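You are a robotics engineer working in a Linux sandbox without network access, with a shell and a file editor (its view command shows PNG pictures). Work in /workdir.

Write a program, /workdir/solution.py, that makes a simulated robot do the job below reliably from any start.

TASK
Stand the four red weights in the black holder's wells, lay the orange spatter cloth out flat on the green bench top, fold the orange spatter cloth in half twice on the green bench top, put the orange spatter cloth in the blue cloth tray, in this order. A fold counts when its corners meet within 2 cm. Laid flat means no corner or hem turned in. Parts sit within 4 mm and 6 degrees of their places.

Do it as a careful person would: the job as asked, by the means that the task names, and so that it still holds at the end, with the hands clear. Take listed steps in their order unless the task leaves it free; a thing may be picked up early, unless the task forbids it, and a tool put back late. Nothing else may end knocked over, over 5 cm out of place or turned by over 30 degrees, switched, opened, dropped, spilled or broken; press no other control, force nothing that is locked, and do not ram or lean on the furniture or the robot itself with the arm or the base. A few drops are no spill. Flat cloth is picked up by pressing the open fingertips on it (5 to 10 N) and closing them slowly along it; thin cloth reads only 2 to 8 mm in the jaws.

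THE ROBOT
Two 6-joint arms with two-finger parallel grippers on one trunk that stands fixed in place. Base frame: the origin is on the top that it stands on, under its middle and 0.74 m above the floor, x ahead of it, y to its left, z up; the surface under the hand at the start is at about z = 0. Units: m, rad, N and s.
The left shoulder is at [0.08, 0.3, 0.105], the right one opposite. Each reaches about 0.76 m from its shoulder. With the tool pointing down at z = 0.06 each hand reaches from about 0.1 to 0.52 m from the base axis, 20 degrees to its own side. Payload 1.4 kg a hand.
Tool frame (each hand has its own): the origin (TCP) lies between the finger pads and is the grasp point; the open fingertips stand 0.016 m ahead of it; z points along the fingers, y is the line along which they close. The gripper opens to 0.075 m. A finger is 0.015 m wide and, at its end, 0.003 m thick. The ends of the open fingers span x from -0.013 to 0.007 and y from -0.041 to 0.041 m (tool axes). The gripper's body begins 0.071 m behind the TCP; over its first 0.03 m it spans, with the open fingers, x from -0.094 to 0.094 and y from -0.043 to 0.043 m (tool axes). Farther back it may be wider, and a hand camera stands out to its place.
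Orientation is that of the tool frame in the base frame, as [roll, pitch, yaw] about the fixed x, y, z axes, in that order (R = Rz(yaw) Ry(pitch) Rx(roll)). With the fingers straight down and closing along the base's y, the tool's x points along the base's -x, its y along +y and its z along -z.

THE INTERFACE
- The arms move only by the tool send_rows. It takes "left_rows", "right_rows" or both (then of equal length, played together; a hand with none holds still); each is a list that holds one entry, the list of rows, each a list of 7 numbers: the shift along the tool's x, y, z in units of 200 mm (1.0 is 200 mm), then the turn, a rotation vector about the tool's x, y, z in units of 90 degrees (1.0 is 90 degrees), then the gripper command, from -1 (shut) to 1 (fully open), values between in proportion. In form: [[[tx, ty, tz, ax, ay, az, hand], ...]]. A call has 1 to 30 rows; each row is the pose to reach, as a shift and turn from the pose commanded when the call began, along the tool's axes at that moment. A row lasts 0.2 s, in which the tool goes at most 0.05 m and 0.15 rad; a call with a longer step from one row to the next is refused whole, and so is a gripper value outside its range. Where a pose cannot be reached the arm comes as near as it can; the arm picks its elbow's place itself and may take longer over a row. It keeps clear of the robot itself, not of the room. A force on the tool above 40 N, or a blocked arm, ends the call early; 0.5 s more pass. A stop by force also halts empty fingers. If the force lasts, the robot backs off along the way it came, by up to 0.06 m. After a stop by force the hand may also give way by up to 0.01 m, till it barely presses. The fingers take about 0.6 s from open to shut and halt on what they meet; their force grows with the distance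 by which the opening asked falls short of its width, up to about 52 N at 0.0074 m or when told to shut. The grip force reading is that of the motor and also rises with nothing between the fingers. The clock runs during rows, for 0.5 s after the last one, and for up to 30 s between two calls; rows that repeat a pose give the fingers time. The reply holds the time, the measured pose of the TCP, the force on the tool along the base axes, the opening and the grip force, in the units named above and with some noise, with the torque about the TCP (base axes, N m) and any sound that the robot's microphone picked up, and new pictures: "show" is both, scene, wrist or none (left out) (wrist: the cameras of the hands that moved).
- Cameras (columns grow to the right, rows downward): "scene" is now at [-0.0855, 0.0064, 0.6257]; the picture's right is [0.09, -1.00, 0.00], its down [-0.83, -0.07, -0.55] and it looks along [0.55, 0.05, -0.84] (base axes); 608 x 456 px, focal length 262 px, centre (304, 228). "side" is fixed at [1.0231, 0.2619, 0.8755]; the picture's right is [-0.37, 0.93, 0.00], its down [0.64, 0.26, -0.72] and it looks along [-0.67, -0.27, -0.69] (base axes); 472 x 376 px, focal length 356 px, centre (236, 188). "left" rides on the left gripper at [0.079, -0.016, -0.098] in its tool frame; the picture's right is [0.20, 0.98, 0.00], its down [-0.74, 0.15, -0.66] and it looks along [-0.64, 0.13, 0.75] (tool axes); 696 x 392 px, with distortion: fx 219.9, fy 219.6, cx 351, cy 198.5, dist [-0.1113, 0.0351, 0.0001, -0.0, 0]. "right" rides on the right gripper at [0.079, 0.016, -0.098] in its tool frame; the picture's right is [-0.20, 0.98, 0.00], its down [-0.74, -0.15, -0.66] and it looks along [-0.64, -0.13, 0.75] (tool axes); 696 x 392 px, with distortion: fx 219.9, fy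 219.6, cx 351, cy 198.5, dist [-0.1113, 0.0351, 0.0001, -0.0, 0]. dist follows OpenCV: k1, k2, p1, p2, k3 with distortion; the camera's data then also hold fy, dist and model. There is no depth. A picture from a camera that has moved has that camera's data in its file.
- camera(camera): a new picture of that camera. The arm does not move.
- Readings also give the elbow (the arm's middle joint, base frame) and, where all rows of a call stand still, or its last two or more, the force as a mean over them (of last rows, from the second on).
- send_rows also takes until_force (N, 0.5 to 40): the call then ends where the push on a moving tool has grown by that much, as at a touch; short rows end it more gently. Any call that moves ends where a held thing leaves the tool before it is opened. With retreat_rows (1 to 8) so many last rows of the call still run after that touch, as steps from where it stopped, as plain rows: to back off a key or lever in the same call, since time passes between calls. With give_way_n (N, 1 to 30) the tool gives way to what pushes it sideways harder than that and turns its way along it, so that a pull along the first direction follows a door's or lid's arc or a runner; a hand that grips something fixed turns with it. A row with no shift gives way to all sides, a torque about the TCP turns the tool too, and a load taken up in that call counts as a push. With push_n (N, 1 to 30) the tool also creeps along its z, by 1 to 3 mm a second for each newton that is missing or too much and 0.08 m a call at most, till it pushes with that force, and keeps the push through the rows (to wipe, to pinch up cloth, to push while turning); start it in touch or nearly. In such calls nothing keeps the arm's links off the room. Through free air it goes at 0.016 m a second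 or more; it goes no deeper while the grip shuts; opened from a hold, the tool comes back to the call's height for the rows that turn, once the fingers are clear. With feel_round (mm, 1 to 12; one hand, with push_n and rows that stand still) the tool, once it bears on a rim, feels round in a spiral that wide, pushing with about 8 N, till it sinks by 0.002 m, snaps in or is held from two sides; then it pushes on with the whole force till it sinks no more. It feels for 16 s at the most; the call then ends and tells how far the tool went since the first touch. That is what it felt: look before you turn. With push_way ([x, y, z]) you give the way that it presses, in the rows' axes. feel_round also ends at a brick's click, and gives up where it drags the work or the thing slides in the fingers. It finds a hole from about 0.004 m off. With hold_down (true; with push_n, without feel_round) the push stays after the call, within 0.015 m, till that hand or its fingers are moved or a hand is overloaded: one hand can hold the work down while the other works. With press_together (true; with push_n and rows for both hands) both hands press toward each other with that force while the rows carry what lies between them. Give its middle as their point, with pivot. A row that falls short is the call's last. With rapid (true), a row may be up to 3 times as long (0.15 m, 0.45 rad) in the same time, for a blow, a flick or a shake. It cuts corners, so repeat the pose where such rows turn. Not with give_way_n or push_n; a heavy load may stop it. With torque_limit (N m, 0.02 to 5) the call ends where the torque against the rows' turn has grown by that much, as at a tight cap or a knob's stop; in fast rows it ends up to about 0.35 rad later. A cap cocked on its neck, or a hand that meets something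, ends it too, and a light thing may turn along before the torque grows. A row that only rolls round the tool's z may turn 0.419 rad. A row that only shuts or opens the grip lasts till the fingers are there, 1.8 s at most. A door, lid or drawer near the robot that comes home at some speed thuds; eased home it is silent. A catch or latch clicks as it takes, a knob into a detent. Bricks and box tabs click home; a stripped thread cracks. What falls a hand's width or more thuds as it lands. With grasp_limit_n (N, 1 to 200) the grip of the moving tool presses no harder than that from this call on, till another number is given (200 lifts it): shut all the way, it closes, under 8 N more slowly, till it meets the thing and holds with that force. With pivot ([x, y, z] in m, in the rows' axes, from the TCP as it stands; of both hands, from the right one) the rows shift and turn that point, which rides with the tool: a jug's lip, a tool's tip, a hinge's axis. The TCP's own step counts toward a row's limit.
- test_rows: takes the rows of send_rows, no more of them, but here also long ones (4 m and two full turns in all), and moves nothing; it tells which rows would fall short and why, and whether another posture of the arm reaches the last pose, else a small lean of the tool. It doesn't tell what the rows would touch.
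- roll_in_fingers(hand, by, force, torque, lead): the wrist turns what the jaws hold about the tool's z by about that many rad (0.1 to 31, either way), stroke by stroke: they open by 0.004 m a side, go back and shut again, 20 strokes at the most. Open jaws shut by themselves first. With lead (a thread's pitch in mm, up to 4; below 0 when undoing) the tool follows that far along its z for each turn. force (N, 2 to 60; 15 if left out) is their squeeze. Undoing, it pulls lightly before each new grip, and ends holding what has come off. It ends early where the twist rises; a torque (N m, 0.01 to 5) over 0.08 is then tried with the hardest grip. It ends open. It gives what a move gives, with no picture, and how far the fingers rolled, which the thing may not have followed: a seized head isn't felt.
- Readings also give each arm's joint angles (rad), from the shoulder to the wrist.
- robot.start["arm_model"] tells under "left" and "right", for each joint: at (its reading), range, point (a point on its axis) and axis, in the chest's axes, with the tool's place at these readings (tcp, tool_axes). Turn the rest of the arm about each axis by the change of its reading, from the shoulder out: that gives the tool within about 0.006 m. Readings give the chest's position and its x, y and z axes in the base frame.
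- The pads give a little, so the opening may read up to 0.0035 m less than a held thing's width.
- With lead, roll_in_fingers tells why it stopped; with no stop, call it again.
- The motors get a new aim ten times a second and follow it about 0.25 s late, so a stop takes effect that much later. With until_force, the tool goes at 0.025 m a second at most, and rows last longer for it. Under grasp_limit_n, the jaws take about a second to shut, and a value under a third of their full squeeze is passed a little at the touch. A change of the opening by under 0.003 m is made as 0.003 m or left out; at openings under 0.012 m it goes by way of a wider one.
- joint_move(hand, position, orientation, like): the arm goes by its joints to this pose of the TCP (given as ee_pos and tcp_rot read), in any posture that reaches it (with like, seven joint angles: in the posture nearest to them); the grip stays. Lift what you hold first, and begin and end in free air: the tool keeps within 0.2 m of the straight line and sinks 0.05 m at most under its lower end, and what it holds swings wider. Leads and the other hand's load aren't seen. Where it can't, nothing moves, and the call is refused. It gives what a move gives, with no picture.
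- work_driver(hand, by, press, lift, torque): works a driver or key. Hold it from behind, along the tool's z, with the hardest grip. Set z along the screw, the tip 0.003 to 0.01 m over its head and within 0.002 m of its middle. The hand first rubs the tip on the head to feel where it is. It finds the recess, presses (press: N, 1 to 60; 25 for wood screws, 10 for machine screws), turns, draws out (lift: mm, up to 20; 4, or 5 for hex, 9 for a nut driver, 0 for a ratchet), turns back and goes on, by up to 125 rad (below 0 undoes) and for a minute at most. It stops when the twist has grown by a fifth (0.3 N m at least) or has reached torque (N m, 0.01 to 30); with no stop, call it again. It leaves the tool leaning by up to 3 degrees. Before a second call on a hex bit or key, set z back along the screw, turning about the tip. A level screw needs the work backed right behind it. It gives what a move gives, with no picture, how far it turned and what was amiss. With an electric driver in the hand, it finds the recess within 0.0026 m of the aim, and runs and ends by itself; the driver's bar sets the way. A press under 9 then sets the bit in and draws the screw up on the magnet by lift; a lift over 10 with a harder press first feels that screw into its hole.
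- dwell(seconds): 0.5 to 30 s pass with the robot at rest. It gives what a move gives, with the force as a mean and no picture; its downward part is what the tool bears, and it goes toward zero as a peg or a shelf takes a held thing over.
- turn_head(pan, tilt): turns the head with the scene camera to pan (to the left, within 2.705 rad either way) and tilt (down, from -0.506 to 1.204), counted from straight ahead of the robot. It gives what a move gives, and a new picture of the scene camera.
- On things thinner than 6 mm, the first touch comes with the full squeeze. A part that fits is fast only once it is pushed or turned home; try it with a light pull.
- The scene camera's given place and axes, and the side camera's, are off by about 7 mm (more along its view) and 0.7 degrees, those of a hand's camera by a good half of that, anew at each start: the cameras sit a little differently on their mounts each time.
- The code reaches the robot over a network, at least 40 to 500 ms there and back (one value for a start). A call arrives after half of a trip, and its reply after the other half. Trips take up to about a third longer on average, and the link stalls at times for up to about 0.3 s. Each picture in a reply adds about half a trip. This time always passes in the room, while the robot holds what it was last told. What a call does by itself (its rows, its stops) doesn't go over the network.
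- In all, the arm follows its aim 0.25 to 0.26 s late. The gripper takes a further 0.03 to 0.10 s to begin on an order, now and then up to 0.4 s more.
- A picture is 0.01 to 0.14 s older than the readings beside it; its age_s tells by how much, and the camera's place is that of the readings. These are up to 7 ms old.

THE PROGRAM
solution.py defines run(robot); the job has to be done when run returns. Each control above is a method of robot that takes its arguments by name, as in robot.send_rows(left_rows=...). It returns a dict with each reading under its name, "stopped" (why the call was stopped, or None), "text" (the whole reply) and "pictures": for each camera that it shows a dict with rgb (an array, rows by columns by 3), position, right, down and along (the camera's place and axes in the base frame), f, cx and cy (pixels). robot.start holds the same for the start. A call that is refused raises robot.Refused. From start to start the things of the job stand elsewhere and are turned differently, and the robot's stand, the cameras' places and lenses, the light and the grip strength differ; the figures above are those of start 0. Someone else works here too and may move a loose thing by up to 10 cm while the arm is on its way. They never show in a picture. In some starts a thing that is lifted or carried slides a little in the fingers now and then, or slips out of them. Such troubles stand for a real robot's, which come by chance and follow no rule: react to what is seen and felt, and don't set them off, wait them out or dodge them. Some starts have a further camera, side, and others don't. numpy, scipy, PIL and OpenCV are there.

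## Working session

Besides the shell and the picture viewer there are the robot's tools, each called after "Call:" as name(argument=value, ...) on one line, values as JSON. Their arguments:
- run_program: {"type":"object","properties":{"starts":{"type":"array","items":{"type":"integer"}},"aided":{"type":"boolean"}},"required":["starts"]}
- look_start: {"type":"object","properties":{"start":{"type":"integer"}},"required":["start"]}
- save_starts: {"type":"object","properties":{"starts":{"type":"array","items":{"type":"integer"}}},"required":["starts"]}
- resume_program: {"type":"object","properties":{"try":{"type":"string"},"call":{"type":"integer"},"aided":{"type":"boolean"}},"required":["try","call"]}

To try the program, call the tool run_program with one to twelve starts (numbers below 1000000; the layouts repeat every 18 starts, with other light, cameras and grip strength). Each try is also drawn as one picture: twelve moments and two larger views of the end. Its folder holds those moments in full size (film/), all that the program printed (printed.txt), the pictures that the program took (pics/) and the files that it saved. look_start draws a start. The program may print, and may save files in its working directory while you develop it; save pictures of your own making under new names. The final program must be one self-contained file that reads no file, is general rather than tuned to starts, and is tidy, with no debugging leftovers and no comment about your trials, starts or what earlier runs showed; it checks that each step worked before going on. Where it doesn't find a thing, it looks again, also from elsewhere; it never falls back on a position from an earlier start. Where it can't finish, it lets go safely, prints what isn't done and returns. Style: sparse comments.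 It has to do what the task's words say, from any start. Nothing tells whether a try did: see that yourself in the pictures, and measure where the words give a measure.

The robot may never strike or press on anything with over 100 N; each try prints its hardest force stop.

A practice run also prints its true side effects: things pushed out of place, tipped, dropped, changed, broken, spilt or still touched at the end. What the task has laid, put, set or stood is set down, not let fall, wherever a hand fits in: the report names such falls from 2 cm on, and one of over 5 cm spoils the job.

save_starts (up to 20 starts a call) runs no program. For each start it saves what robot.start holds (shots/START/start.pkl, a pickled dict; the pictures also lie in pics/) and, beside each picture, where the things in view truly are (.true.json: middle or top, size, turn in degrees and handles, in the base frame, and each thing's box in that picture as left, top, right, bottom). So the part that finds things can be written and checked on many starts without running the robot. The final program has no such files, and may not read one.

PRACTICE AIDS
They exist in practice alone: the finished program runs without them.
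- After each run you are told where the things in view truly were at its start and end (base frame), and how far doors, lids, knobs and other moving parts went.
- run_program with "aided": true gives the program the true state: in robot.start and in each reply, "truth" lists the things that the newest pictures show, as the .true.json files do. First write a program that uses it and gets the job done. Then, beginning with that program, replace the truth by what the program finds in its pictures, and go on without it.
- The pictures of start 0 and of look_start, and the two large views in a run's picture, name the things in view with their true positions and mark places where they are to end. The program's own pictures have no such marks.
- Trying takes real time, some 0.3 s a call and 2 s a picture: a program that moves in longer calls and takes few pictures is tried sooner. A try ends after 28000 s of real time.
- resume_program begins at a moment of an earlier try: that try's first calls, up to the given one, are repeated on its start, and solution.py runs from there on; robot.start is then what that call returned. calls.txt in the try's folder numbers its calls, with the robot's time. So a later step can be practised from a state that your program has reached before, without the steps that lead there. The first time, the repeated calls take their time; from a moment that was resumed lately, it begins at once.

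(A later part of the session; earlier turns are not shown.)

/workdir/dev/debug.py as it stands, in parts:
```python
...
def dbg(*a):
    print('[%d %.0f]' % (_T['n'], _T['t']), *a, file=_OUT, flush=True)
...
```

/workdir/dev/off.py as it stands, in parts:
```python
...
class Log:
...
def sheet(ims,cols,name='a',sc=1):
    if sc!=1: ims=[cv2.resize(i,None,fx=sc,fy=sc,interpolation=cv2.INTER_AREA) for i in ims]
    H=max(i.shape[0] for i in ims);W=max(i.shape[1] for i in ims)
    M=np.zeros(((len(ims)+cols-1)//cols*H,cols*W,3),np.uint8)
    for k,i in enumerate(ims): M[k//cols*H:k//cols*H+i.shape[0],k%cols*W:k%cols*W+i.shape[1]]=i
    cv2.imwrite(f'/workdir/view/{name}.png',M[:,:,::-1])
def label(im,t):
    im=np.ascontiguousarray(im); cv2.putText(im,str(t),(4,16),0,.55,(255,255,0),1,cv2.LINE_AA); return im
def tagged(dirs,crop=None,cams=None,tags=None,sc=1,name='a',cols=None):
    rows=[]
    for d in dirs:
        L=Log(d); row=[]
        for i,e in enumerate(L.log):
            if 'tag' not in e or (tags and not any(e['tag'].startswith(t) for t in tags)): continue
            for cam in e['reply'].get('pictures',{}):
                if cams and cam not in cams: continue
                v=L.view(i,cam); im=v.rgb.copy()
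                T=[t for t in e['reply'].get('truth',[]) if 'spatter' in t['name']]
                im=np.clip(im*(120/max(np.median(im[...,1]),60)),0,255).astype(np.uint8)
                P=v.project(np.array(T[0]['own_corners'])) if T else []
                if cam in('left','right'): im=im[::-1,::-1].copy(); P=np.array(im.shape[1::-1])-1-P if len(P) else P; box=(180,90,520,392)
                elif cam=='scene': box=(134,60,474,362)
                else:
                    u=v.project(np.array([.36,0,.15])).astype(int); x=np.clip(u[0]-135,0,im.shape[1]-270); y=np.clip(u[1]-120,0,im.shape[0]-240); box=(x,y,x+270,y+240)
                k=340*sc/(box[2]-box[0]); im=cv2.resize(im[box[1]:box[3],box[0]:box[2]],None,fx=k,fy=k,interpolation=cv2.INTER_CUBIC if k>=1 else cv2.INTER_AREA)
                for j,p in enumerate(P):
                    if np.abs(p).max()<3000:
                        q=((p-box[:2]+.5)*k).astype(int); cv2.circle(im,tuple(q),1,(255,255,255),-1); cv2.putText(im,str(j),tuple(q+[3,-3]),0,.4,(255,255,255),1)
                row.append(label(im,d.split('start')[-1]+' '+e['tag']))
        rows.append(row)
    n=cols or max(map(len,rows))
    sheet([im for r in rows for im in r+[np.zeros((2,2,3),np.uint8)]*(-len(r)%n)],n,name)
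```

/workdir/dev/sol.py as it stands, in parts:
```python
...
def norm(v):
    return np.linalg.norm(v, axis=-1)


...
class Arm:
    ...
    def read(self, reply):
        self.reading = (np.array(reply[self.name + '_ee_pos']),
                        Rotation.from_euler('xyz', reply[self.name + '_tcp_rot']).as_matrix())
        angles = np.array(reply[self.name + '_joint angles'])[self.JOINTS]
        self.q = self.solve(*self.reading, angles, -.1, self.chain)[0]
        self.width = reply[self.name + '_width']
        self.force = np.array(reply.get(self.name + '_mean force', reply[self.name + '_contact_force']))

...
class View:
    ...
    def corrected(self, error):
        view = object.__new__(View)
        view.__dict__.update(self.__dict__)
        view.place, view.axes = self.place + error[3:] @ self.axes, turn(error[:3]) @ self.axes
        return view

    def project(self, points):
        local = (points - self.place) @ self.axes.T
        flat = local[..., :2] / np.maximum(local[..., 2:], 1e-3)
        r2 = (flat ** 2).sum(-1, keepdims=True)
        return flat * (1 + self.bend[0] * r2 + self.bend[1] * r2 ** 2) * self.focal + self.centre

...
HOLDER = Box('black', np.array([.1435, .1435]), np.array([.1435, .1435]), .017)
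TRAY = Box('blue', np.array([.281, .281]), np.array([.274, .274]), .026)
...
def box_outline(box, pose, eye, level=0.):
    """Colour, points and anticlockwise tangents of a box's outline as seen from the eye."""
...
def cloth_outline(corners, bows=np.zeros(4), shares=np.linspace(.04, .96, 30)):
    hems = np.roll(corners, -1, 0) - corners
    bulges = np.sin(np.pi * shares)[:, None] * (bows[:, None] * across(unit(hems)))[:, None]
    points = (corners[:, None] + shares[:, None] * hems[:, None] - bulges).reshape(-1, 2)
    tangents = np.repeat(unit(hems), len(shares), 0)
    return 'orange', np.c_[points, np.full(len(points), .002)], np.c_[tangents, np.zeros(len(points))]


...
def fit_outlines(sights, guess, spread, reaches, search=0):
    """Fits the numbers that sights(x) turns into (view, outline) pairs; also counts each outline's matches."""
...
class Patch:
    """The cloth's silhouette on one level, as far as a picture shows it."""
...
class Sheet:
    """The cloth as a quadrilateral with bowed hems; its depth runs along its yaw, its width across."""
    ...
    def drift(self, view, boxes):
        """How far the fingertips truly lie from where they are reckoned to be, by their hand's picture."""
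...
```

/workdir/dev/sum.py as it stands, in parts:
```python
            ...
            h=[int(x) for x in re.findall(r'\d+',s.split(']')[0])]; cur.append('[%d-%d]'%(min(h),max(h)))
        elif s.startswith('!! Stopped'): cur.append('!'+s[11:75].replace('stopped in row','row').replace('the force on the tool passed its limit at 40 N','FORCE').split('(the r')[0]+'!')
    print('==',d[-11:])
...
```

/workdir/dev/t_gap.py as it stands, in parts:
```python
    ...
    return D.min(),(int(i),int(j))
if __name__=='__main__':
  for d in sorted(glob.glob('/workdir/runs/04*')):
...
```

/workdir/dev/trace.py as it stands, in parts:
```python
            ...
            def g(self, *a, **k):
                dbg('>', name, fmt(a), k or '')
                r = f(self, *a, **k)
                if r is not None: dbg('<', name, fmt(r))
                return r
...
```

```bash
cd /workdir/dev; python3 sum.py '050*'
```

```text
== 50_start144
59/161s d119/119 w334/278 f38 a20 tip end 0.49 apex 0.40 LAY [278-372] [264-350]
115/306s d335/275 w410/374 f82 a60 back [286-380] slide
119/326s d412/404 w414/406 f17 a100 hem 0.37 LAY [272-284]
137/373s d324/308 w408/415 f3 a78 back [272-284] slide
141/392s d416/412 w412/409 f5 a102 fold
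158/438s d210/207 w417/419 f4 a52 (2 5) turn_strip slide
163/464s d420/414 w207/208 f4 a52 (3 6) turn_strip fold
182/514s d208/206 w213/203 f4 a26 (max 10) line_up slide
187/536s d215/207 w213/202 f6 a26 (max 11) line_up slide
191/552s d216/208 w216/200 f5 a26 (max 10) line_up stow !row 6 (left hand): the held thing left the tool; the !
205/588s d213/206 w188/183 f7 a23 (max 18)
== 50_start145
65/162s d139/143 w282/288 f63 a19 tip end !row 12 (left hand): the held thing left the tool; the!
79/198s d222/190 w279/325 f105 a25 (53 74) tip end 0.50 apex 0.38 LAY [256-316] [234-298]
135/344s d369/310 w333/363 f57 a68 back [234-294] slide
139/361s d415/404 w350/385 f83 a84 tip end 0.50 apex 0.37 LAY [276-372] [256-312]
194/494s d344/295 w339/328 f27 a64 back [256-294] slide
198/512s d410/413 w370/347 f56 a83 tip end 0.50 apex 0.35 LAY [348-1000] [326-1000] [282-568] !the cloth has not opened!
257/679s d378/380 w223/246 f94 a40 tip end 0.49 apex 0.32 LAY [274-302]
310/799s d323/282 w326/354 f32 a61
== 50_start146
54/150s d261/272 w156/121 f26 a20 tip end !row 10 (right hand): the force on the tool passed its!
86/238s d313/316 w156/101 f51 a19 tip end 0.50 apex 0.37 LAY [256-314] [238-294]
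138/382s d374/286 w368/414 f11 a77 back [242-294] slide
142/400s d413/392 w389/408 f15 a96 hem !row 3 (right hand): the held thing left the tool; the! 0.36 LAY [316-332] [288-304] !right hand out of reach, approached as far as the arm can!
169/467s d306/272 w389/416 f7 a69 back [296-314] slide
173/486s d417/409 w409/414 f6 a101 fold !row 8 (left hand): the held thing left the tool; the !
195/542s d215/207 w424/415 f11 a51 (12 21) turn_strip slide
200/568s d416/423 w207/208 f12 a51 (12 22) turn_strip fold
217/613s d205/276 w241/206 f66 a28 (16 25) tip end 0.42 end 0.41 end 0.42 end 0.50 apex 0.37 LAY [254-274]
330/913s d346/309 w402/416 f5 a80
== 50_start147
53/131s d112/139 w275/316 f26 a20 tip end 0.50 apex 0.37 LAY [220-260] [208-254]
106/261s d343/270 w406/411 f6 a75 back [216-260] slide
110/279s d412/411 w412/405 f5 a101 slide
114/295s d395/415 w416/389 f12 a98 hem 0.35 LAY [216-224]
131/336s d324/318 w403/397 f19 a76 back [216-224] slide
135/353s d409/415 w422/372 f34 a96 hem 0.35 LAY [216-228]
152/395s d327/314 w382/394 f19 a74 back [218-230] slide
156/412s d408/413 w409/385 f22 a94 hem 0.37 LAY [226-236]
175/460s d298/323 w410/412 f6 a77 back [226-240] slide
179/478s d410/415 w411/405 f6 a100 fold
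197/526s d200/198 w428/411 f10 a50 (15 16) tip end 0.50 apex !row 3 (right hand): the held thing left the tool; the! 0.40 LAY [226-238]
253/658s d305/301 w401/412 f7 a74 back [236-244] slide
257/676s d414/411 w409/405 f5 a100 fold
275/721s d206/206 w421/419 f5 a51 (9 21)
== 50_start148
55/138s d128/139 w321/287 f43 a19 tip end 0.50 apex 0.38 LAY [286-308] [268-286]
115/290s d317/301 w364/415 f14 a74 back [274-286] slide
119/309s d414/401 w366/408 f9 a96 tip end 0.50 apex 0.35 LAY [274-288]
171/436s d325/299 w407/379 f13 a73 back [278-290] slide
175/454s d420/412 w409/370 f15 a98 hem 0.37 LAY [276-286]
194/506s d306/320 w412/375 f13 a75 back [276-286] slide
198/524s d417/412 w413/366 f14 a98 hem 0.35 LAY [264-268]
216/568s d326/318 w409/414 f8 a81 back [264-272] slide
220/587s d415/414 w411/409 f7 a102 fold hem 0.35 LAY [264-268]
239/646s d327/321 w410/414 f7 a81 back [264-268] slide
243/664s d415/415 w411/408 f7 a101 fold
262/716s d215/195 w417/418 f6 a50 (3 5) turn_strip !out of reach! !out of reach! slide
267/740s d414/418 w190/208 f7 a50 (4 5)
== 50_start149
54/141s d282/291 w142/163 f65 a19 tip !row 3 (left hand): the held thing left the tool; the ! end 0.49 apex 0.42 LAY [302-394] [286-340]
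113/289s d319/269 w369/324 f17 a58 back [288-344] slide
117/309s d411/390 w368/323 f60 a80 tip end 0.50 apex !row 3 (right hand): the held thing left the tool; the! 0.37 LAY [262-292]
169/445s d337/286 w407/414 f8 a77 back [266-296] slide
173/464s d413/410 w408/412 f5 a101 slide
177/481s d402/413 w411/407 f5 a100 fold
196/531s d198/195 w415/421 f6 a48 (2 4) turn_strip slide
202/556s d418/423 w192/193 f4 a47 (2 4) turn_strip fold
220/604s d231/207 w216/191 f22 a25 (max 48) tip end !out of reach! !row 3 (right hand): the held thing left the tool; the! 0.26 end 0.35 end 0.49 apex 0.38 LAY [302-350] [284-332]
326/876s d323/246 w376/347 f8 a60
== 50_start150
56/160s d146/133 w239/287 f28 a19 tip end 0.50 apex 0.36 LAY [272-290]
105/285s d297/317 w401/412 f8 a75 back [280-292] !out of reach! !out of reach! !out of reach! !out of reach! !out of reach! !out of reach! !out of reach! !out of reach! !out of reach! !out of reach! !out of reach! !out of reach! !out of reach! !out of reach! !out of reach! !out of reach! !out of reach! !out of reach! !out of reach! !out of reach! !out of reach! slide
109/306s d410/410 w405/408 f16 a99 hem 0.39 LAY [298-306] [276-282]
133/369s d306/306 w409/410 f6 a76 back [282-290] !out of reach! !out of reach! !out of reach! !out of reach! !out of reach! !out of reach! !out of reach! !out of reach! !out of reach! !out of reach! !out of reach! !out of reach! !out of reach! !out of reach! !out of reach! !out of reach! !out of reach! !out of reach! !out of reach! !out of reach! !out of reach! slide
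137/390s d414/408 w411/407 f6 a100 fold
155/437s d190/203 w423/419 f11 a49 (10 17) turn_strip !out of reach! !out of reach! !out of reach! !out of reach! !out of reach! !out of reach! !out of reach! !out of reach! !out of reach! !out of reach! !out of reach! !out of reach! !out of reach! !out of reach! !out of reach! !out of reach! !out of reach! !out of reach! !out of reach! !out of reach! !out of reach! !out of reach! !out of reach! !out of reach! !out of reach! !out of reach! !out of reach! !out of reach! !out of reach! !out of reach! !out of reach! !out of reach! !out of reach! !out of reach! !out of reach! !out of reach! !out of reach! !out of reach! !out of reach! !out of reach! !out of reach! !out of reach! !out of reach! !out of reach! !out of reach! !out of reach! !out of reach! !out of reach! !out of reach! !out of reach! !out of reach! !out of reach! !out of reach! !out of reach! !out of reach! !out of reach! !out of reach! !out of reach! !out of reach! !out of reach! !out of reach! !out of reach! !out of reach! !out of reach! !out of reach! !out of reach! !out of reach! !out of reach! !out of reach! !out of reach! !out of reach! !out of reach! !out of reach! !out of reach! !out of reach! !out of reach! !out of reach! !out of reach! !out of reach! !out of reach! !out of reach! !out of reach! !out of reach! !out of reach! !out of reach! !out of reach! !out of reach! !out of reach! !out of reach! !out of reach! !out of reach! !out of reach! !out of reach! !out of reach! !out of reach! !out of reach! !out of reach! !out of reach! !out of reach! !out of reach! !out of reach! !out of reach! !out of reach! !out of reach! !out of reach! !out of reach! !out of reach! !out of reach! !out of reach! !out of reach! !out of reach! !out of reach! !out of reach! !out of reach!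 !out of reach! !out of reach! !out of reach! !out of reach! !out of reach! !out of reach! !out of reach! !out of reach! !out of reach! !out of reach! !out of reach! !out of reach! !out of reach! !out of reach! !out of reach! !out of reach! !out of reach! !out of reach! !out of reach! !out of reach! !out of reach! !out of reach! !out of reach! !out of reach! !out of reach! !out of reach! slide !row 3 (left hand): the arm was blocked (forearm on th! !right hand out of reach, approached as far as the arm can! !left hand out of reach, approached as far as the arm can!
165/484s d360/417 w210/178 f22 a46 (10 18) tip end 0.46 end 0.50 apex !row 3 (left hand): the held thing left the tool; the ! !the cloth is not in the fingers! !the cloth is not in the fingers! !the cloth is not in the fingers! !the cloth is not in the fingers! !the third corner could not be taken!
270/753s d245/303 w155/214 f48 a23
== 50_start151
75/217s d123/171 w277/315 f61 a20 tip end 0.50 apex 0.39 LAY [284-318] [270-324]
132/382s d333/262 w356/409 f27 a66 back [272-316] slide
136/402s d416/413 w412/381 f45 a94 hem 0.35 LAY [268-276]
154/452s d330/319 w393/412 f7 a79 back [270-276] slide
158/471s d418/417 w408/406 f4 a101 fold
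176/522s d211/191 w417/421 f7 a50 (4 6) turn_strip slide
182/549s d416/415 w206/190 f11 a50 (3 6) turn_strip fold !row 8 (left hand): the held thing left the tool; the ! !left hand out of reach, approached as far as the arm can!
205/615s d210/215 w234/205 f24 a27 (max 44) tip end !left hand out of reach, approached as far as the arm can!
239/720s d143/174 w310/331 f76 a23
== 50_start152
54/137s d124/175 w279/312 f76 a19 tip !row 3 (left hand): the held thing left the tool; the ! end 0.50 apex 0.37 LAY [254-340] [238-310]
111/281s d369/283 w381/394 f77 a68 back [242-308] slide
115/298s d416/395 w412/402 f83 a90 hem 0.50 !these are not neighbouring corners!
138/355s d216/210 w237/237 f49 a25 (29 78) tip end 0.45 end 0.49 apex !row 2 (right hand): the held thing left the tool; the! 0.37 LAY [286-318] [262-292]
216/541s d333/289 w378/414 f8 a74 back [268-296] slide
220/558s d413/408 w407/401 f5 a99 fold
238/603s d195/211 w425/410 f13 a50 (10 10) turn_strip slide
243/627s d415/421 w199/205 f8 a51 (10 10) turn_strip fold
262/678s d206/237 w219/207 f26 a27 (max 46) tip !row 3 (left hand): the held thing left the tool; the ! !the cloth is not in the fingers!
276/716s d204/236 w216/207 f25 a27 (max 46) tip end 0.44 end 0.48 apex 0.36 LAY [294-344] [278-332]
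354/903s d318/227 w413/405 f10 a66
== 50_start153
57/150s d200/147 w262/288 f63 a22 tip end 0.50 apex 0.36 LAY [274-1000] [256-566] [238-488] !the cloth has not opened!
121/332s d270/277 w147/178 f90 a19 tip end 0.47 end 0.50 apex 0.32 LAY [288-328] [270-306]
196/523s d323/280 w366/375 f30 a68 back [270-300] slide
200/541s d411/398 w411/398 f46 a93 hem 0.36 LAY [246-252]
217/588s d344/335 w404/409 f9 a83 back [246-252] slide
221/605s d414/406 w410/402 f6 a99 fold
240/654s d209/207 w431/415 f21 a51 (17 36) tip end 0.50 apex 0.40 LAY [250-278]
289/777s d351/317 w380/329 f6 a71
== 50_start154
52/145s d194/118 w258/248 f36 a18 tip end 0.50 apex 0.36 LAY [266-304]
102/275s d340/278 w389/415 f9 a74 back [270-308] slide
106/293s d417/416 w411/407 f5 a100 slide
110/309s d400/420 w416/394 f12 a98 fold
128/357s d222/221 w417/419 f5 a54 (30 32) tip !the cloth is not in the fingers!
139/386s d224/216 w421/401 f10 a53 (30 33) tip end 0.50 apex 0.39 LAY [264-272]
187/508s d333/324 w407/413 f7 a81 back [266-272] slide
191/526s d415/417 w414/406 f6 a100 fold
210/575s d189/210 w429/417 f14 a50 (17 35) tip end 0.50 apex 0.39 LAY [262-274]
259/701s d334/317 w405/414 f8 a80 back [262-274] slide
263/719s d413/415 w413/405 f6 a100 fold
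281/767s d196/204 w424/415 f10 a49 (14 15)
== 50_start155
52/128s d150/149 w253/308 f36 a20 tip end 0.50 apex 0.42 LAY [334-388] [314-368] [296-338] !the cloth has not opened!
116/292s d322/285 w124/152 f69 a18 (63 93) tip end 0.46 end 0.49 apex 0.30 LAY [202-238]
192/473s d350/313 w318/279 f6 a59 back [202-238] !out of reach! !out of reach! !out of reach! !out of reach! !out of reach! !out of reach! !out of reach! !out of reach! !out of reach! !out of reach! !out of reach! !out of reach! !out of reach! !out of reach! !out of reach! !out of reach! !out of reach! !out of reach! !out of reach! !out of reach! !out of reach! slide
196/492s d418/409 w343/284 f17 a74 tip end 0.47 !left hand out of reach, approached as far as the arm can!
231/575s d201/145 w192/231 f38 a18 (73 96) tip end 0.50 apex 0.37 LAY [196-222]
280/699s d347/311 w394/401 f8 a79 back [206-226] !out of reach! !out of reach! !out of reach! !out of reach! !out of reach! !out of reach! !out of reach! !out of reach! !out of reach! !out of reach! !out of reach! !out of reach! !out of reach! !out of reach! !out of reach! !out of reach! !out of reach! !out of reach! !out of reach! !out of reach! !out of reach! slide
284/718s d419/407 w401/396 f11 a97 fold
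302/760s d211/206 w418/416 f7 a51 (4 4)
```

View /workdir/runs/050_start144/film.png

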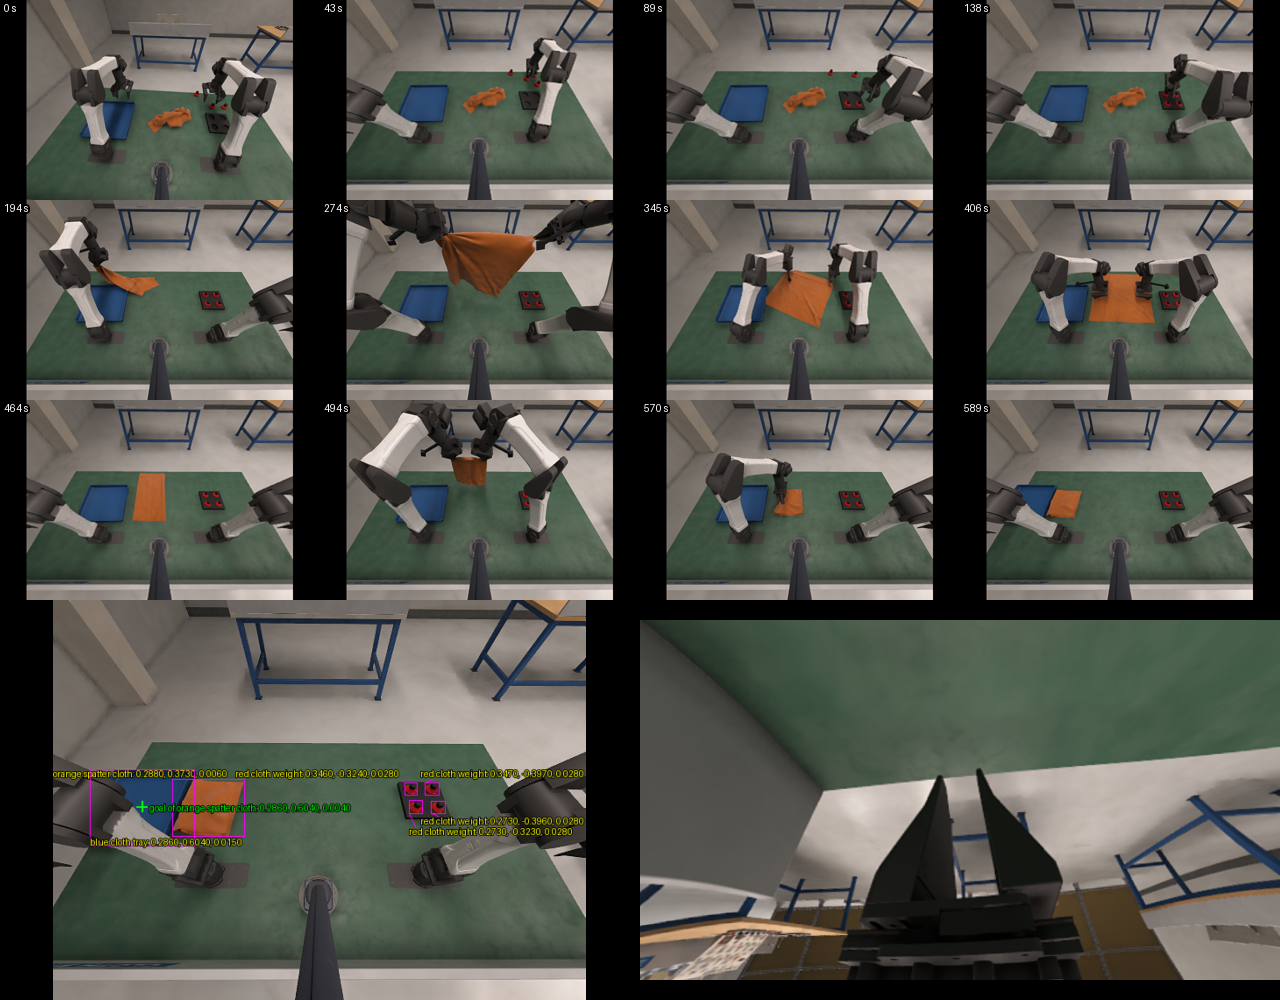

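```bash
cd /workdir/dev; sed -i "s/        elif s.startswith('!! Stopped'): cur.append/        elif s.startswith('!! Stopped out of reach') and cur[-1].startswith('!out'): pass\n&/" sum.py; sed -n '/^\[191 /,$p' ../runs/050_start144/dbg.txt | cut -c1-220; sed -n '/send_rows/,$p' ../runs/050_start144/calls.txt | tail -16 | cut -c1-250; HALF=.2 COLS=6 S=300 python3 t_zoom.py 050_start144:191:300::scene,left 050_start146:200:217::scene 050_start149:202:220::scene  050_start151:182:205::scene 050_start152:243:262::scene
```

```text
[191 552]   fit [ 0.3102 -0.3617 -0.0014] [80]
[191 552]   fit [0.2875 0.3635 0.0186] [65]
[191 552]    TRUE [[0.409, -0.035, 0.004], [0.404, -0.028, 0.006], [0.403, -0.027, 0.001], [0.403, -0.03, 0.003]] 0.26 gaps [ 4  4  5  8  9 10]
[191 552]   fit [ 0.1952 -0.0484  0.4112 -0.0357  0.3946  0.18    0.1882  0.1516  0.0009  0.0015 -0.0056 -0.0001] [120]
[191 552]    SHEET c [0.2973 0.0619] yaw 0.08 d [0.2164 0.2083] w [0.2163 0.2002] flaw 0.0056 area 0.262
[191 552] > line_up [.] 
[191 552] < line_up False
[191 552] > stow [.] 
[192 557]   fit [ 0.033  -0.003  -0.009  -0.0028 -0.0144 -0.0023] [66]
[192 557]   fit [ 0.0257  0.0037 -0.01   -0.0011 -0.0129 -0.0018] [67, 0, 35]
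[192 557]    DRIFT [-0.0072 -0.0036] cloth only [-0.0076 -0.0044] hand [0.2922 0.1135 0.076 ]
[192 557]    PINCH left [0.3005 0.1174] head 0.08 z [ 0.  0. -1.] [0.187 0.178 0.177 0.18 ]
[194 561]    PRESSED left miss [2.3 1. ] aim shift [0. 0.]
[195 565] STOPPED stopped in row 6 (left hand): the held thing left the tool; the commanded pose is now the measured one
[195 565] !! Stopped stopped in row 6 (left hand): the held thing left the tool; the commanded pose is now the measured one
[198 570]    held [('left', 0.0101)]
[199 570]    true pinched [[0.407, -0.016, 0.006], [0.398, -0.003, 0.007], [0.401, -0.008, 0.001], [0.401, -0.011, 0.004]] 0.22
[200 570]   fit [ 0.3103 -0.3618 -0.0018] [80]
[200 570]   fit [0.2872 0.3637 0.0186] [48]
[201 578] SHORT left goal [0.2875 0.4055 0.022 ] is [0.2874 0.4104 0.0449]
[201 578]    held [('left', 0.0086)]
[205 588]   fit [ 0.3103 -0.3617 -0.0006] [80]
[205 588]   fit [0.2856 0.3634 0.021 ] [2]
[205 588]    TRUE [[0.387, 0.273, 0.006], [0.382, 0.29, 0.007], [0.383, 0.279, 0.001], [0.383, 0.277, 0.004]] 0.22 gaps [ 4  6  9 13 13 18]
[205 588]   fit [ 0.1762  0.2796  0.39    0.2723  0.4014  0.4607  0.1952  0.4624 -0.0005 -0.0044  0.0043  0.0074] [120]
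[205 588]    SHEET c [0.2907 0.3687] yaw -0.05 d [0.2139 0.2061] w [0.1887 0.1838] flaw 0.0074 area 0.234
[206 588]   fit [ 0.3102 -0.3617 -0.0022] [80]
[206 588]   fit [0.2856 0.3634 0.021 ] [2]
[206 588] WEIGHTS [[0.347, -0.397, 0.028], [0.273, -0.396, 0.028], [0.273, -0.323, 0.028], [0.346, -0.324, 0.028]] [[0.2735, -0.3982], [0.3465, -0.3982], [0.3465, -0.3252], [0.2735, -0.3252]]
[206 588] real 1818
191 551.8 s camera
192 556.9 s send_rows
193 559.8 s send_rows
194 561.3 s send_rows
195 564.6 s send_rows
196 566.4 s send_rows
197 567.8 s send_rows
198 570.0 s send_rows
199 570.3 s camera
200 570.8 s camera
201 577.6 s send_rows
202 581.8 s send_rows
203 586.5 s send_rows
204 587.5 s joint_move
205 587.9 s camera
206 588.7 s camera
```

View /workdir/view/a.png

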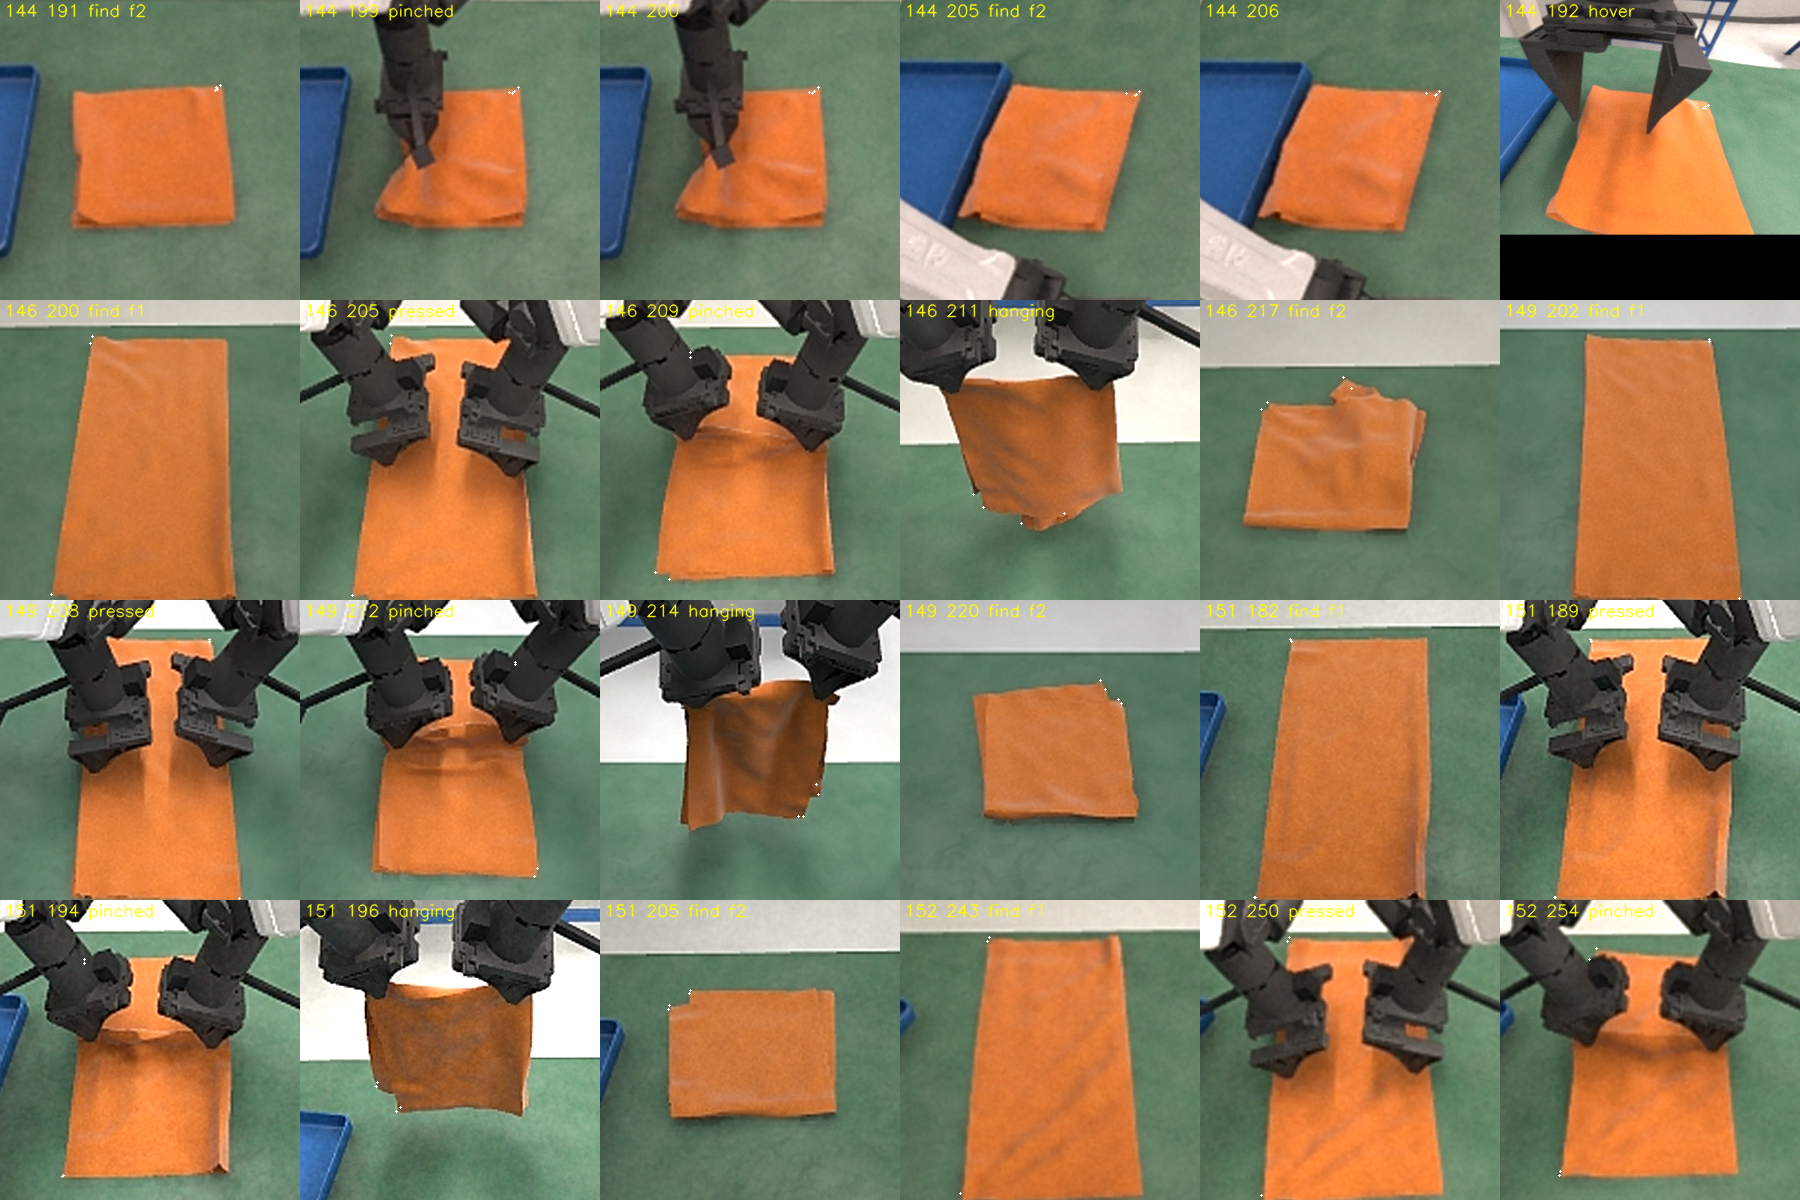

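```bash
cd /workdir/dev; cat > t_folds.py <<'EOF'
"""per fold: where the fingers pinched relative to the true corners, and the outcome"""
import sys,re,glob,ast
import numpy as np
np.set_printoptions(suppress=True,linewidth=220)
for d in sorted(sum((glob.glob('/workdir/runs/'+a) for a in sys.argv[1:]),[]),key=lambda d:int(d.split('start')[-1])):
    L=open(d+'/dbg.txt').read().split('\n'); on=False
    for l in L:
        m=re.match(r'\[(\d+) (\d+)\]\s+(.*)',l)
        if not m: continue
        n,t,s=m.groups()
        if s.startswith('TRUE'):
            C=np.array(ast.literal_eval(s[5:s.index(']]')+2]))
            if on and 'pressed' in S:
                D=np.linalg.norm(C0[:,None,:2]-C0[None,:,:2],axis=-1); g=np.sort(D[np.triu_indices(4,1)])
                near=np.argsort(C0[:,0])[:2]; far=np.argsort(C0[:,0])[2:]
                near=near[np.argsort(-C0[near,1])]; far=far[np.argsort(-C0[far,1])]
                two=g[0]<.1
                print(d[-3:],n0,'F2' if two else 'F1','diag %d'%(1000*(g[5]-g[4])) if not two else '', 'aim near-far',[int(1000*(np.mean(p[near] if two else p[near[i]])-np.mean(p[far] if two else p[far[i]]))) for i,p in enumerate(P)],'miss',M,'drift',DR,'held',H)
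                for k in ('pressed','pinched','hanging'):
                    if k in S and k!='pressed':
                        c=S[k]; print('      ',k,'near moved',np.round(1000*(c-C0)[near,:2]).astype(int).tolist(),'far moved',np.round(1000*(c-C0)[far,:2]).astype(int).tolist()) if k=='pinched' else print('      ',k,'near-far',np.round(1000*(c[near]-c[far])).astype(int).tolist())
                print('       end near-far',np.round(1000*(C[near]-C[far])[:,:2]).astype(int).tolist())
            on=False; C0=C; n0=n
        elif s.startswith('> fold'): on=True; P=[]; M=[]; S={}; H=None; DR=[]
        elif not on: continue
        elif s.startswith('PINCH'): P.append(np.array([float(x) for x in s.split('[')[-1].strip(']').split()]))
        elif s.startswith('PRESSED'): M.append([round(float(x)) for x in s.split('[')[1].split(']')[0].split()])
        elif s.startswith('DRIFT'): DR.append([round(1000*float(x)) for x in s.split('[')[1].split(']')[0].split()])
        elif s.startswith('held') and H is None: H=re.findall(r'0\.\d+',s)
        elif s.startswith('true '): S[s.split()[1]]=np.array(ast.literal_eval(s[s.index('[['):s.index(']]')+2]))
EOF
python3 t_folds.py '050*'
```

```text
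144 141 F1 diag 10 aim near-far [4, 4] miss [[2, 0], [2, -1]] drift [[-6, -4], [-4, 4]] held ['0.0023', '0.0023']
       pinched near moved [[32, 3], [29, -3]] far moved [[-37, 3], [-36, -5]]
       hanging near-far [[-17, -7, -5], [-3, -10, -7]]
       end near-far [[2, -1], [3, -4]]
144 163 F2  aim near-far [6, 5] miss [[1, -4], [1, 0]] drift [[-5, -4], [-6, 7]] held ['0.0043', '0.0047']
       pinched near moved [[30, -2], [30, -2]] far moved [[-33, 1], [-33, 1]]
       hanging near-far [[-3, -5, 1], [-7, -1, -7]]
       end near-far [[-5, -6], [-1, -1]]
146 173 F1 diag 3 aim near-far [9, 8] miss [[1, 0], [1, -1]] drift [[-9, -12], [-5, 4]] held ['0.0026', '0.0026']
       pinched near moved [[34, 1], [31, 0]] far moved [[-18, 0], [-35, -4]]
       hanging near-far [[-30, 11, 16], [-35, 18, -5]]
       end near-far [[-19, 10], [2, 11]]
146 200 F2  aim near-far [51, 7] miss [[1, -2], [2, 0]] drift [[-24, -9], [-6, 2]] held ['0.0118', '0.0044']
       pinched near moved [[26, -2], [28, -1]] far moved [[-28, -4], [-31, -2]]
       hanging near-far [[-19, 118, 39], [-20, -68, -45]]
       end near-far [[-25, 120], [61, -115]]
147 179 F1 diag 5 aim near-far [6, -19] miss [[0, 1], [0, 0]] drift [[-6, -5], [5, 5]] held ['0.0025', '0.0025']
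       pinched near moved [[36, 6], [43, -2]] far moved [[-37, 0], [-42, -8]]
       hanging near-far [[-7, -12, -6], [-6, -13, 16]]
       end near-far [[8, -12], [-11, -12]]
147 257 F1 diag 6 aim near-far [8, 2] miss [[1, 1], [-1, -1]] drift [[-5, -4], [-5, 3]] held ['0.0025', '0.0025']
       pinched near moved [[32, 5], [35, -3]] far moved [[-33, 5], [-34, -4]]
       hanging near-far [[-25, -7, -9], [-2, -7, -2]]
       end near-far [[8, 2], [-2, -8]]
148 243 F1 diag 11 aim near-far [13, 3] miss [[0, 0], [2, -1]] drift [[-7, -4], [-6, 3]] held ['0.0033', '0.0026']
       pinched near moved [[40, 3], [35, -2]] far moved [[-29, -1], [-34, -5]]
       hanging near-far [[-5, 4, -2], [-13, 11, 3]]
       end near-far [[1, 2], [2, 2]]
149 177 F1 diag 0 aim near-far [4, 8] miss [[0, 0], [2, 0]] drift [[-6, -9], [-7, 5]] held ['0.0032', '0.0032']
       pinched near moved [[27, -1], [26, -5]] far moved [[-37, 7], [-29, 4]]
       hanging near-far [[-15, -2, -2], [-12, 0, 5]]
       end near-far [[1, -2], [0, -3]]
149 202 F2  aim near-far [23, 45] miss [[1, -1], [2, 0]] drift [[-14, -12], [-20, 10]] held ['0.004', '0.004']
       pinched near moved [[38, -3], [44, -7]] far moved [[-35, -9], [-35, -9]]
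       hanging near-far [[-6, 23, -39], [-26, 14, -40]]
       end near-far [[33, 23], [32, 19]]
150 137 F1 diag 8 aim near-far [4, 6] miss [[1, 1], [2, -1]] drift [[-4, -6], [-7, 2]] held ['0.0026', '0.0034']
       pinched near moved [[49, 7], [28, 6]] far moved [[-32, 2], [-36, -7]]
       hanging near-far [[-1, 7, 10], [-9, 11, -3]]
       end near-far [[-15, 9], [-1, 6]]
151 158 F1 diag 9 aim near-far [23, 15] miss [[2, 0], [0, -1]] drift [[-13, -9], [-8, 2]] held ['0.0033', '0.0026']
       pinched near moved [[30, 3], [34, -5]] far moved [[-34, 4], [-33, -2]]
       hanging near-far [[-16, -6, 0], [1, -3, -4]]
       end near-far [[0, -2], [3, -5]]
151 182 F2  aim near-far [51, 17] miss [[0, -2], [0, -2]] drift [[-24, -10], [-11, 2]] held ['0.0044', '0.0048']
       pinched near moved [[28, -2], [29, -3]] far moved [[-36, 9], [-40, 10]]
       hanging near-far [[-20, -27, -31], [-10, -26, -44]]
       end near-far [[24, -26], [35, -27]]
152 220 F1 diag 14 aim near-far [3, 3] miss [[0, 1], [0, -1]] drift [[-5, -7], [-2, 4]] held ['0.0021', '0.0027']
       pinched near moved [[17, -8], [43, -21]] far moved [[-15, -5], [-37, -12]]
       hanging near-far [[-11, -18, -6], [-22, -9, 10]]
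       end near-far [[1, -10], [-3, -9]]
152 243 F2  aim near-far [3, 7] miss [[0, -1], [2, -2]] drift [[-2, -8], [-5, 6]] held ['0.0041', '0.0048']
       pinched near moved [[29, 3], [33, 4]] far moved [[-30, -7], [-21, -13]]
       hanging near-far [[-8, 0, -5], [-13, 27, 28]]
       end near-far [[-3, 7], [-32, 33]]
153 221 F1 diag 16 aim near-far [38, 6] miss [[2, 0], [1, 0]] drift [[-19, -7], [-5, 6]] held ['0.0034', '0.0027']
       pinched near moved [[37, 9], [32, 1]] far moved [[-32, 1], [-33, -3]]
       hanging near-far [[-2, -19, -28], [-5, -16, -3]]
       end near-far [[28, -21], [1, -16]]
154 110 F1 diag 13 aim near-far [34, 18] miss [[0, 1], [-1, -1]] drift [[-17, -6], [-4, 4]] held ['0.0024', '0.0024']
       pinched near moved [[30, 7], [26, -15]] far moved [[-39, 5], [-35, 3]]
       hanging near-far [[-30, -11, -33], [-16, -8, -31]]
       end near-far [[32, -2], [30, -4]]
154 191 F1 diag 4 aim near-far [37, 0] miss [[1, 0], [1, 0]] drift [[-19, -7], [-3, 3]] held ['0.0032', '0.0032']
       pinched near moved [[28, -2], [37, -12]] far moved [[-38, 3], [-31, -1]]
       hanging near-far [[-41, -18, -28], [-2, -13, 6]]
       end near-far [[33, -12], [-4, -16]]
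154 263 F1 diag 0 aim near-far [31, 3] miss [[0, 2], [1, -1]] drift [[-16, -6], [-4, 3]] held ['0.0095', '0.0028']
       pinched near moved [[27, -6], [49, -20]] far moved [[-31, 0], [-33, -4]]
       hanging near-far [[-33, -10, -12], [-9, -20, 2]]
       end near-far [[14, -6], [-3, -14]]
155 284 F1 diag 14 aim near-far [5, -1] miss [[1, -2], [0, -1]] drift [[-7, 0], [-4, 5]] held ['0.0027', '0.0027']
       pinched near moved [[33, 2], [31, -7]] far moved [[-30, 5], [-35, -8]]
       hanging near-far [[-8, -8, -5], [-8, -8, -1]]
       end near-far [[2, -3], [0, -4]]
```

```bash
cd /workdir/dev; cat > t_drift.py <<'EOF'
from off import *
def cases(pattern):
    for d in sorted(glob.glob('/workdir/runs/'+pattern)):
        L=Log(d); txt=open(d+'/dbg.txt').read().split('\n')
        folds=[int(l[1:].split()[0]) for l in txt if '> fold' in l]
        for n in folds:
            i=[i for i,e in enumerate(L.log) if e['n']==n][0]
            j=[j for j in range(i+1,min(i+4,len(L.log))) if 'left' in L.log[j]['reply'].get('pictures',{})]
            if not j: continue
            ex=L.log[i]['extra']; v=L.view(i,'scene'); s=Sheet(v,Patch(v))
            T=np.array([t for t in L.log[i]['reply']['truth'] if 'spatter' in t['name']][0]['own_corners'])
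            yield d[-3:],n,s,((HOLDER,ex['holder']),(TRAY,ex['tray'])),{a:L.view(j[0],a) for a in('left','right')},T,v,L
if __name__=='__main__':
    want=sys.argv[2:]; ims=[]
    for name,n,s,boxes,V,T,v,L in cases(sys.argv[1]):
        for a,view in V.items():
            if '%s:%d:%s'%(name,n,a[0]) not in want: continue
            outlines=[cloth_outline(s.corners,s.bows)]+[box_outline(b,p,view.place) for b,p in boxes]
            x,c=fit_outlines(lambda x:[(view.corrected(x),o) for o in outlines],np.zeros(6),np.repeat([.015,.012],3),(20,10,6))
            print(name,n,a,x,c,s.drift(view,boxes))
            im=view.rgb.copy()
            for u in view.project(np.vstack([o[1] for o in outlines])):
                if np.abs(u).max()<2000: cv2.circle(im,tuple(np.round(u).astype(int)),1,(0,0,255),-1)
            for u in view.corrected(x).project(np.vstack([o[1] for o in outlines])):
                if np.abs(u).max()<2000: cv2.circle(im,tuple(np.round(u).astype(int)),1,(255,255,255),-1)
            ims.append(label(im[::-1,::-1].copy(),'%s %d %s %s'%(name,n,a,np.round(1000*s.drift(view,boxes)))))
    sheet(ims,3,sc=.9)
EOF
python3 t_drift.py '050*' 146:200:l 149:202:r 151:182:l 153:221:l 154:191:l 154:191:r 144:141:l 144:163:l 151:158:l
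```

```text
144 141 left [-0.01   -0.004   0.0005 -0.0078  0.0027  0.0036] [70, 0, 23] [-0.0065 -0.0045]
144 163 left [-0.0128 -0.0043  0.004  -0.0058  0.0003  0.0045] [98, 0, 9] [-0.0048 -0.0039]
146 200 left [-0.034  -0.0454 -0.0353 -0.032   0.0043  0.0064] [89, 2, 0] [-0.0238 -0.0093]
149 202 right [-0.0006  0.0447  0.0317  0.0281 -0.0022  0.007 ] [103, 0, 10] [-0.0202  0.0098]
151 158 left [-0.0035  0.0087 -0.0018 -0.0137  0.0044  0.0047] [63, 4, 18] [-0.0133 -0.0089]
151 182 left [-0.0154 -0.0162 -0.0055 -0.0269  0.0016  0.0065] [93, 0, 0] [-0.0235 -0.0098]
153 221 left [ 0.0379 -0.0612 -0.0173 -0.0294 -0.007   0.0056] [61, 0, 1] [-0.0194 -0.007 ]
154 191 left [-0.0113 -0.0363 -0.0146 -0.0254  0.0043  0.0021] [68, 0, 0] [-0.0188 -0.0071]
154 191 right [-0.0061  0.0151  0.0074  0.0061  0.0002  0.0045] [52, 11, 8] [-0.0033  0.0031]
```

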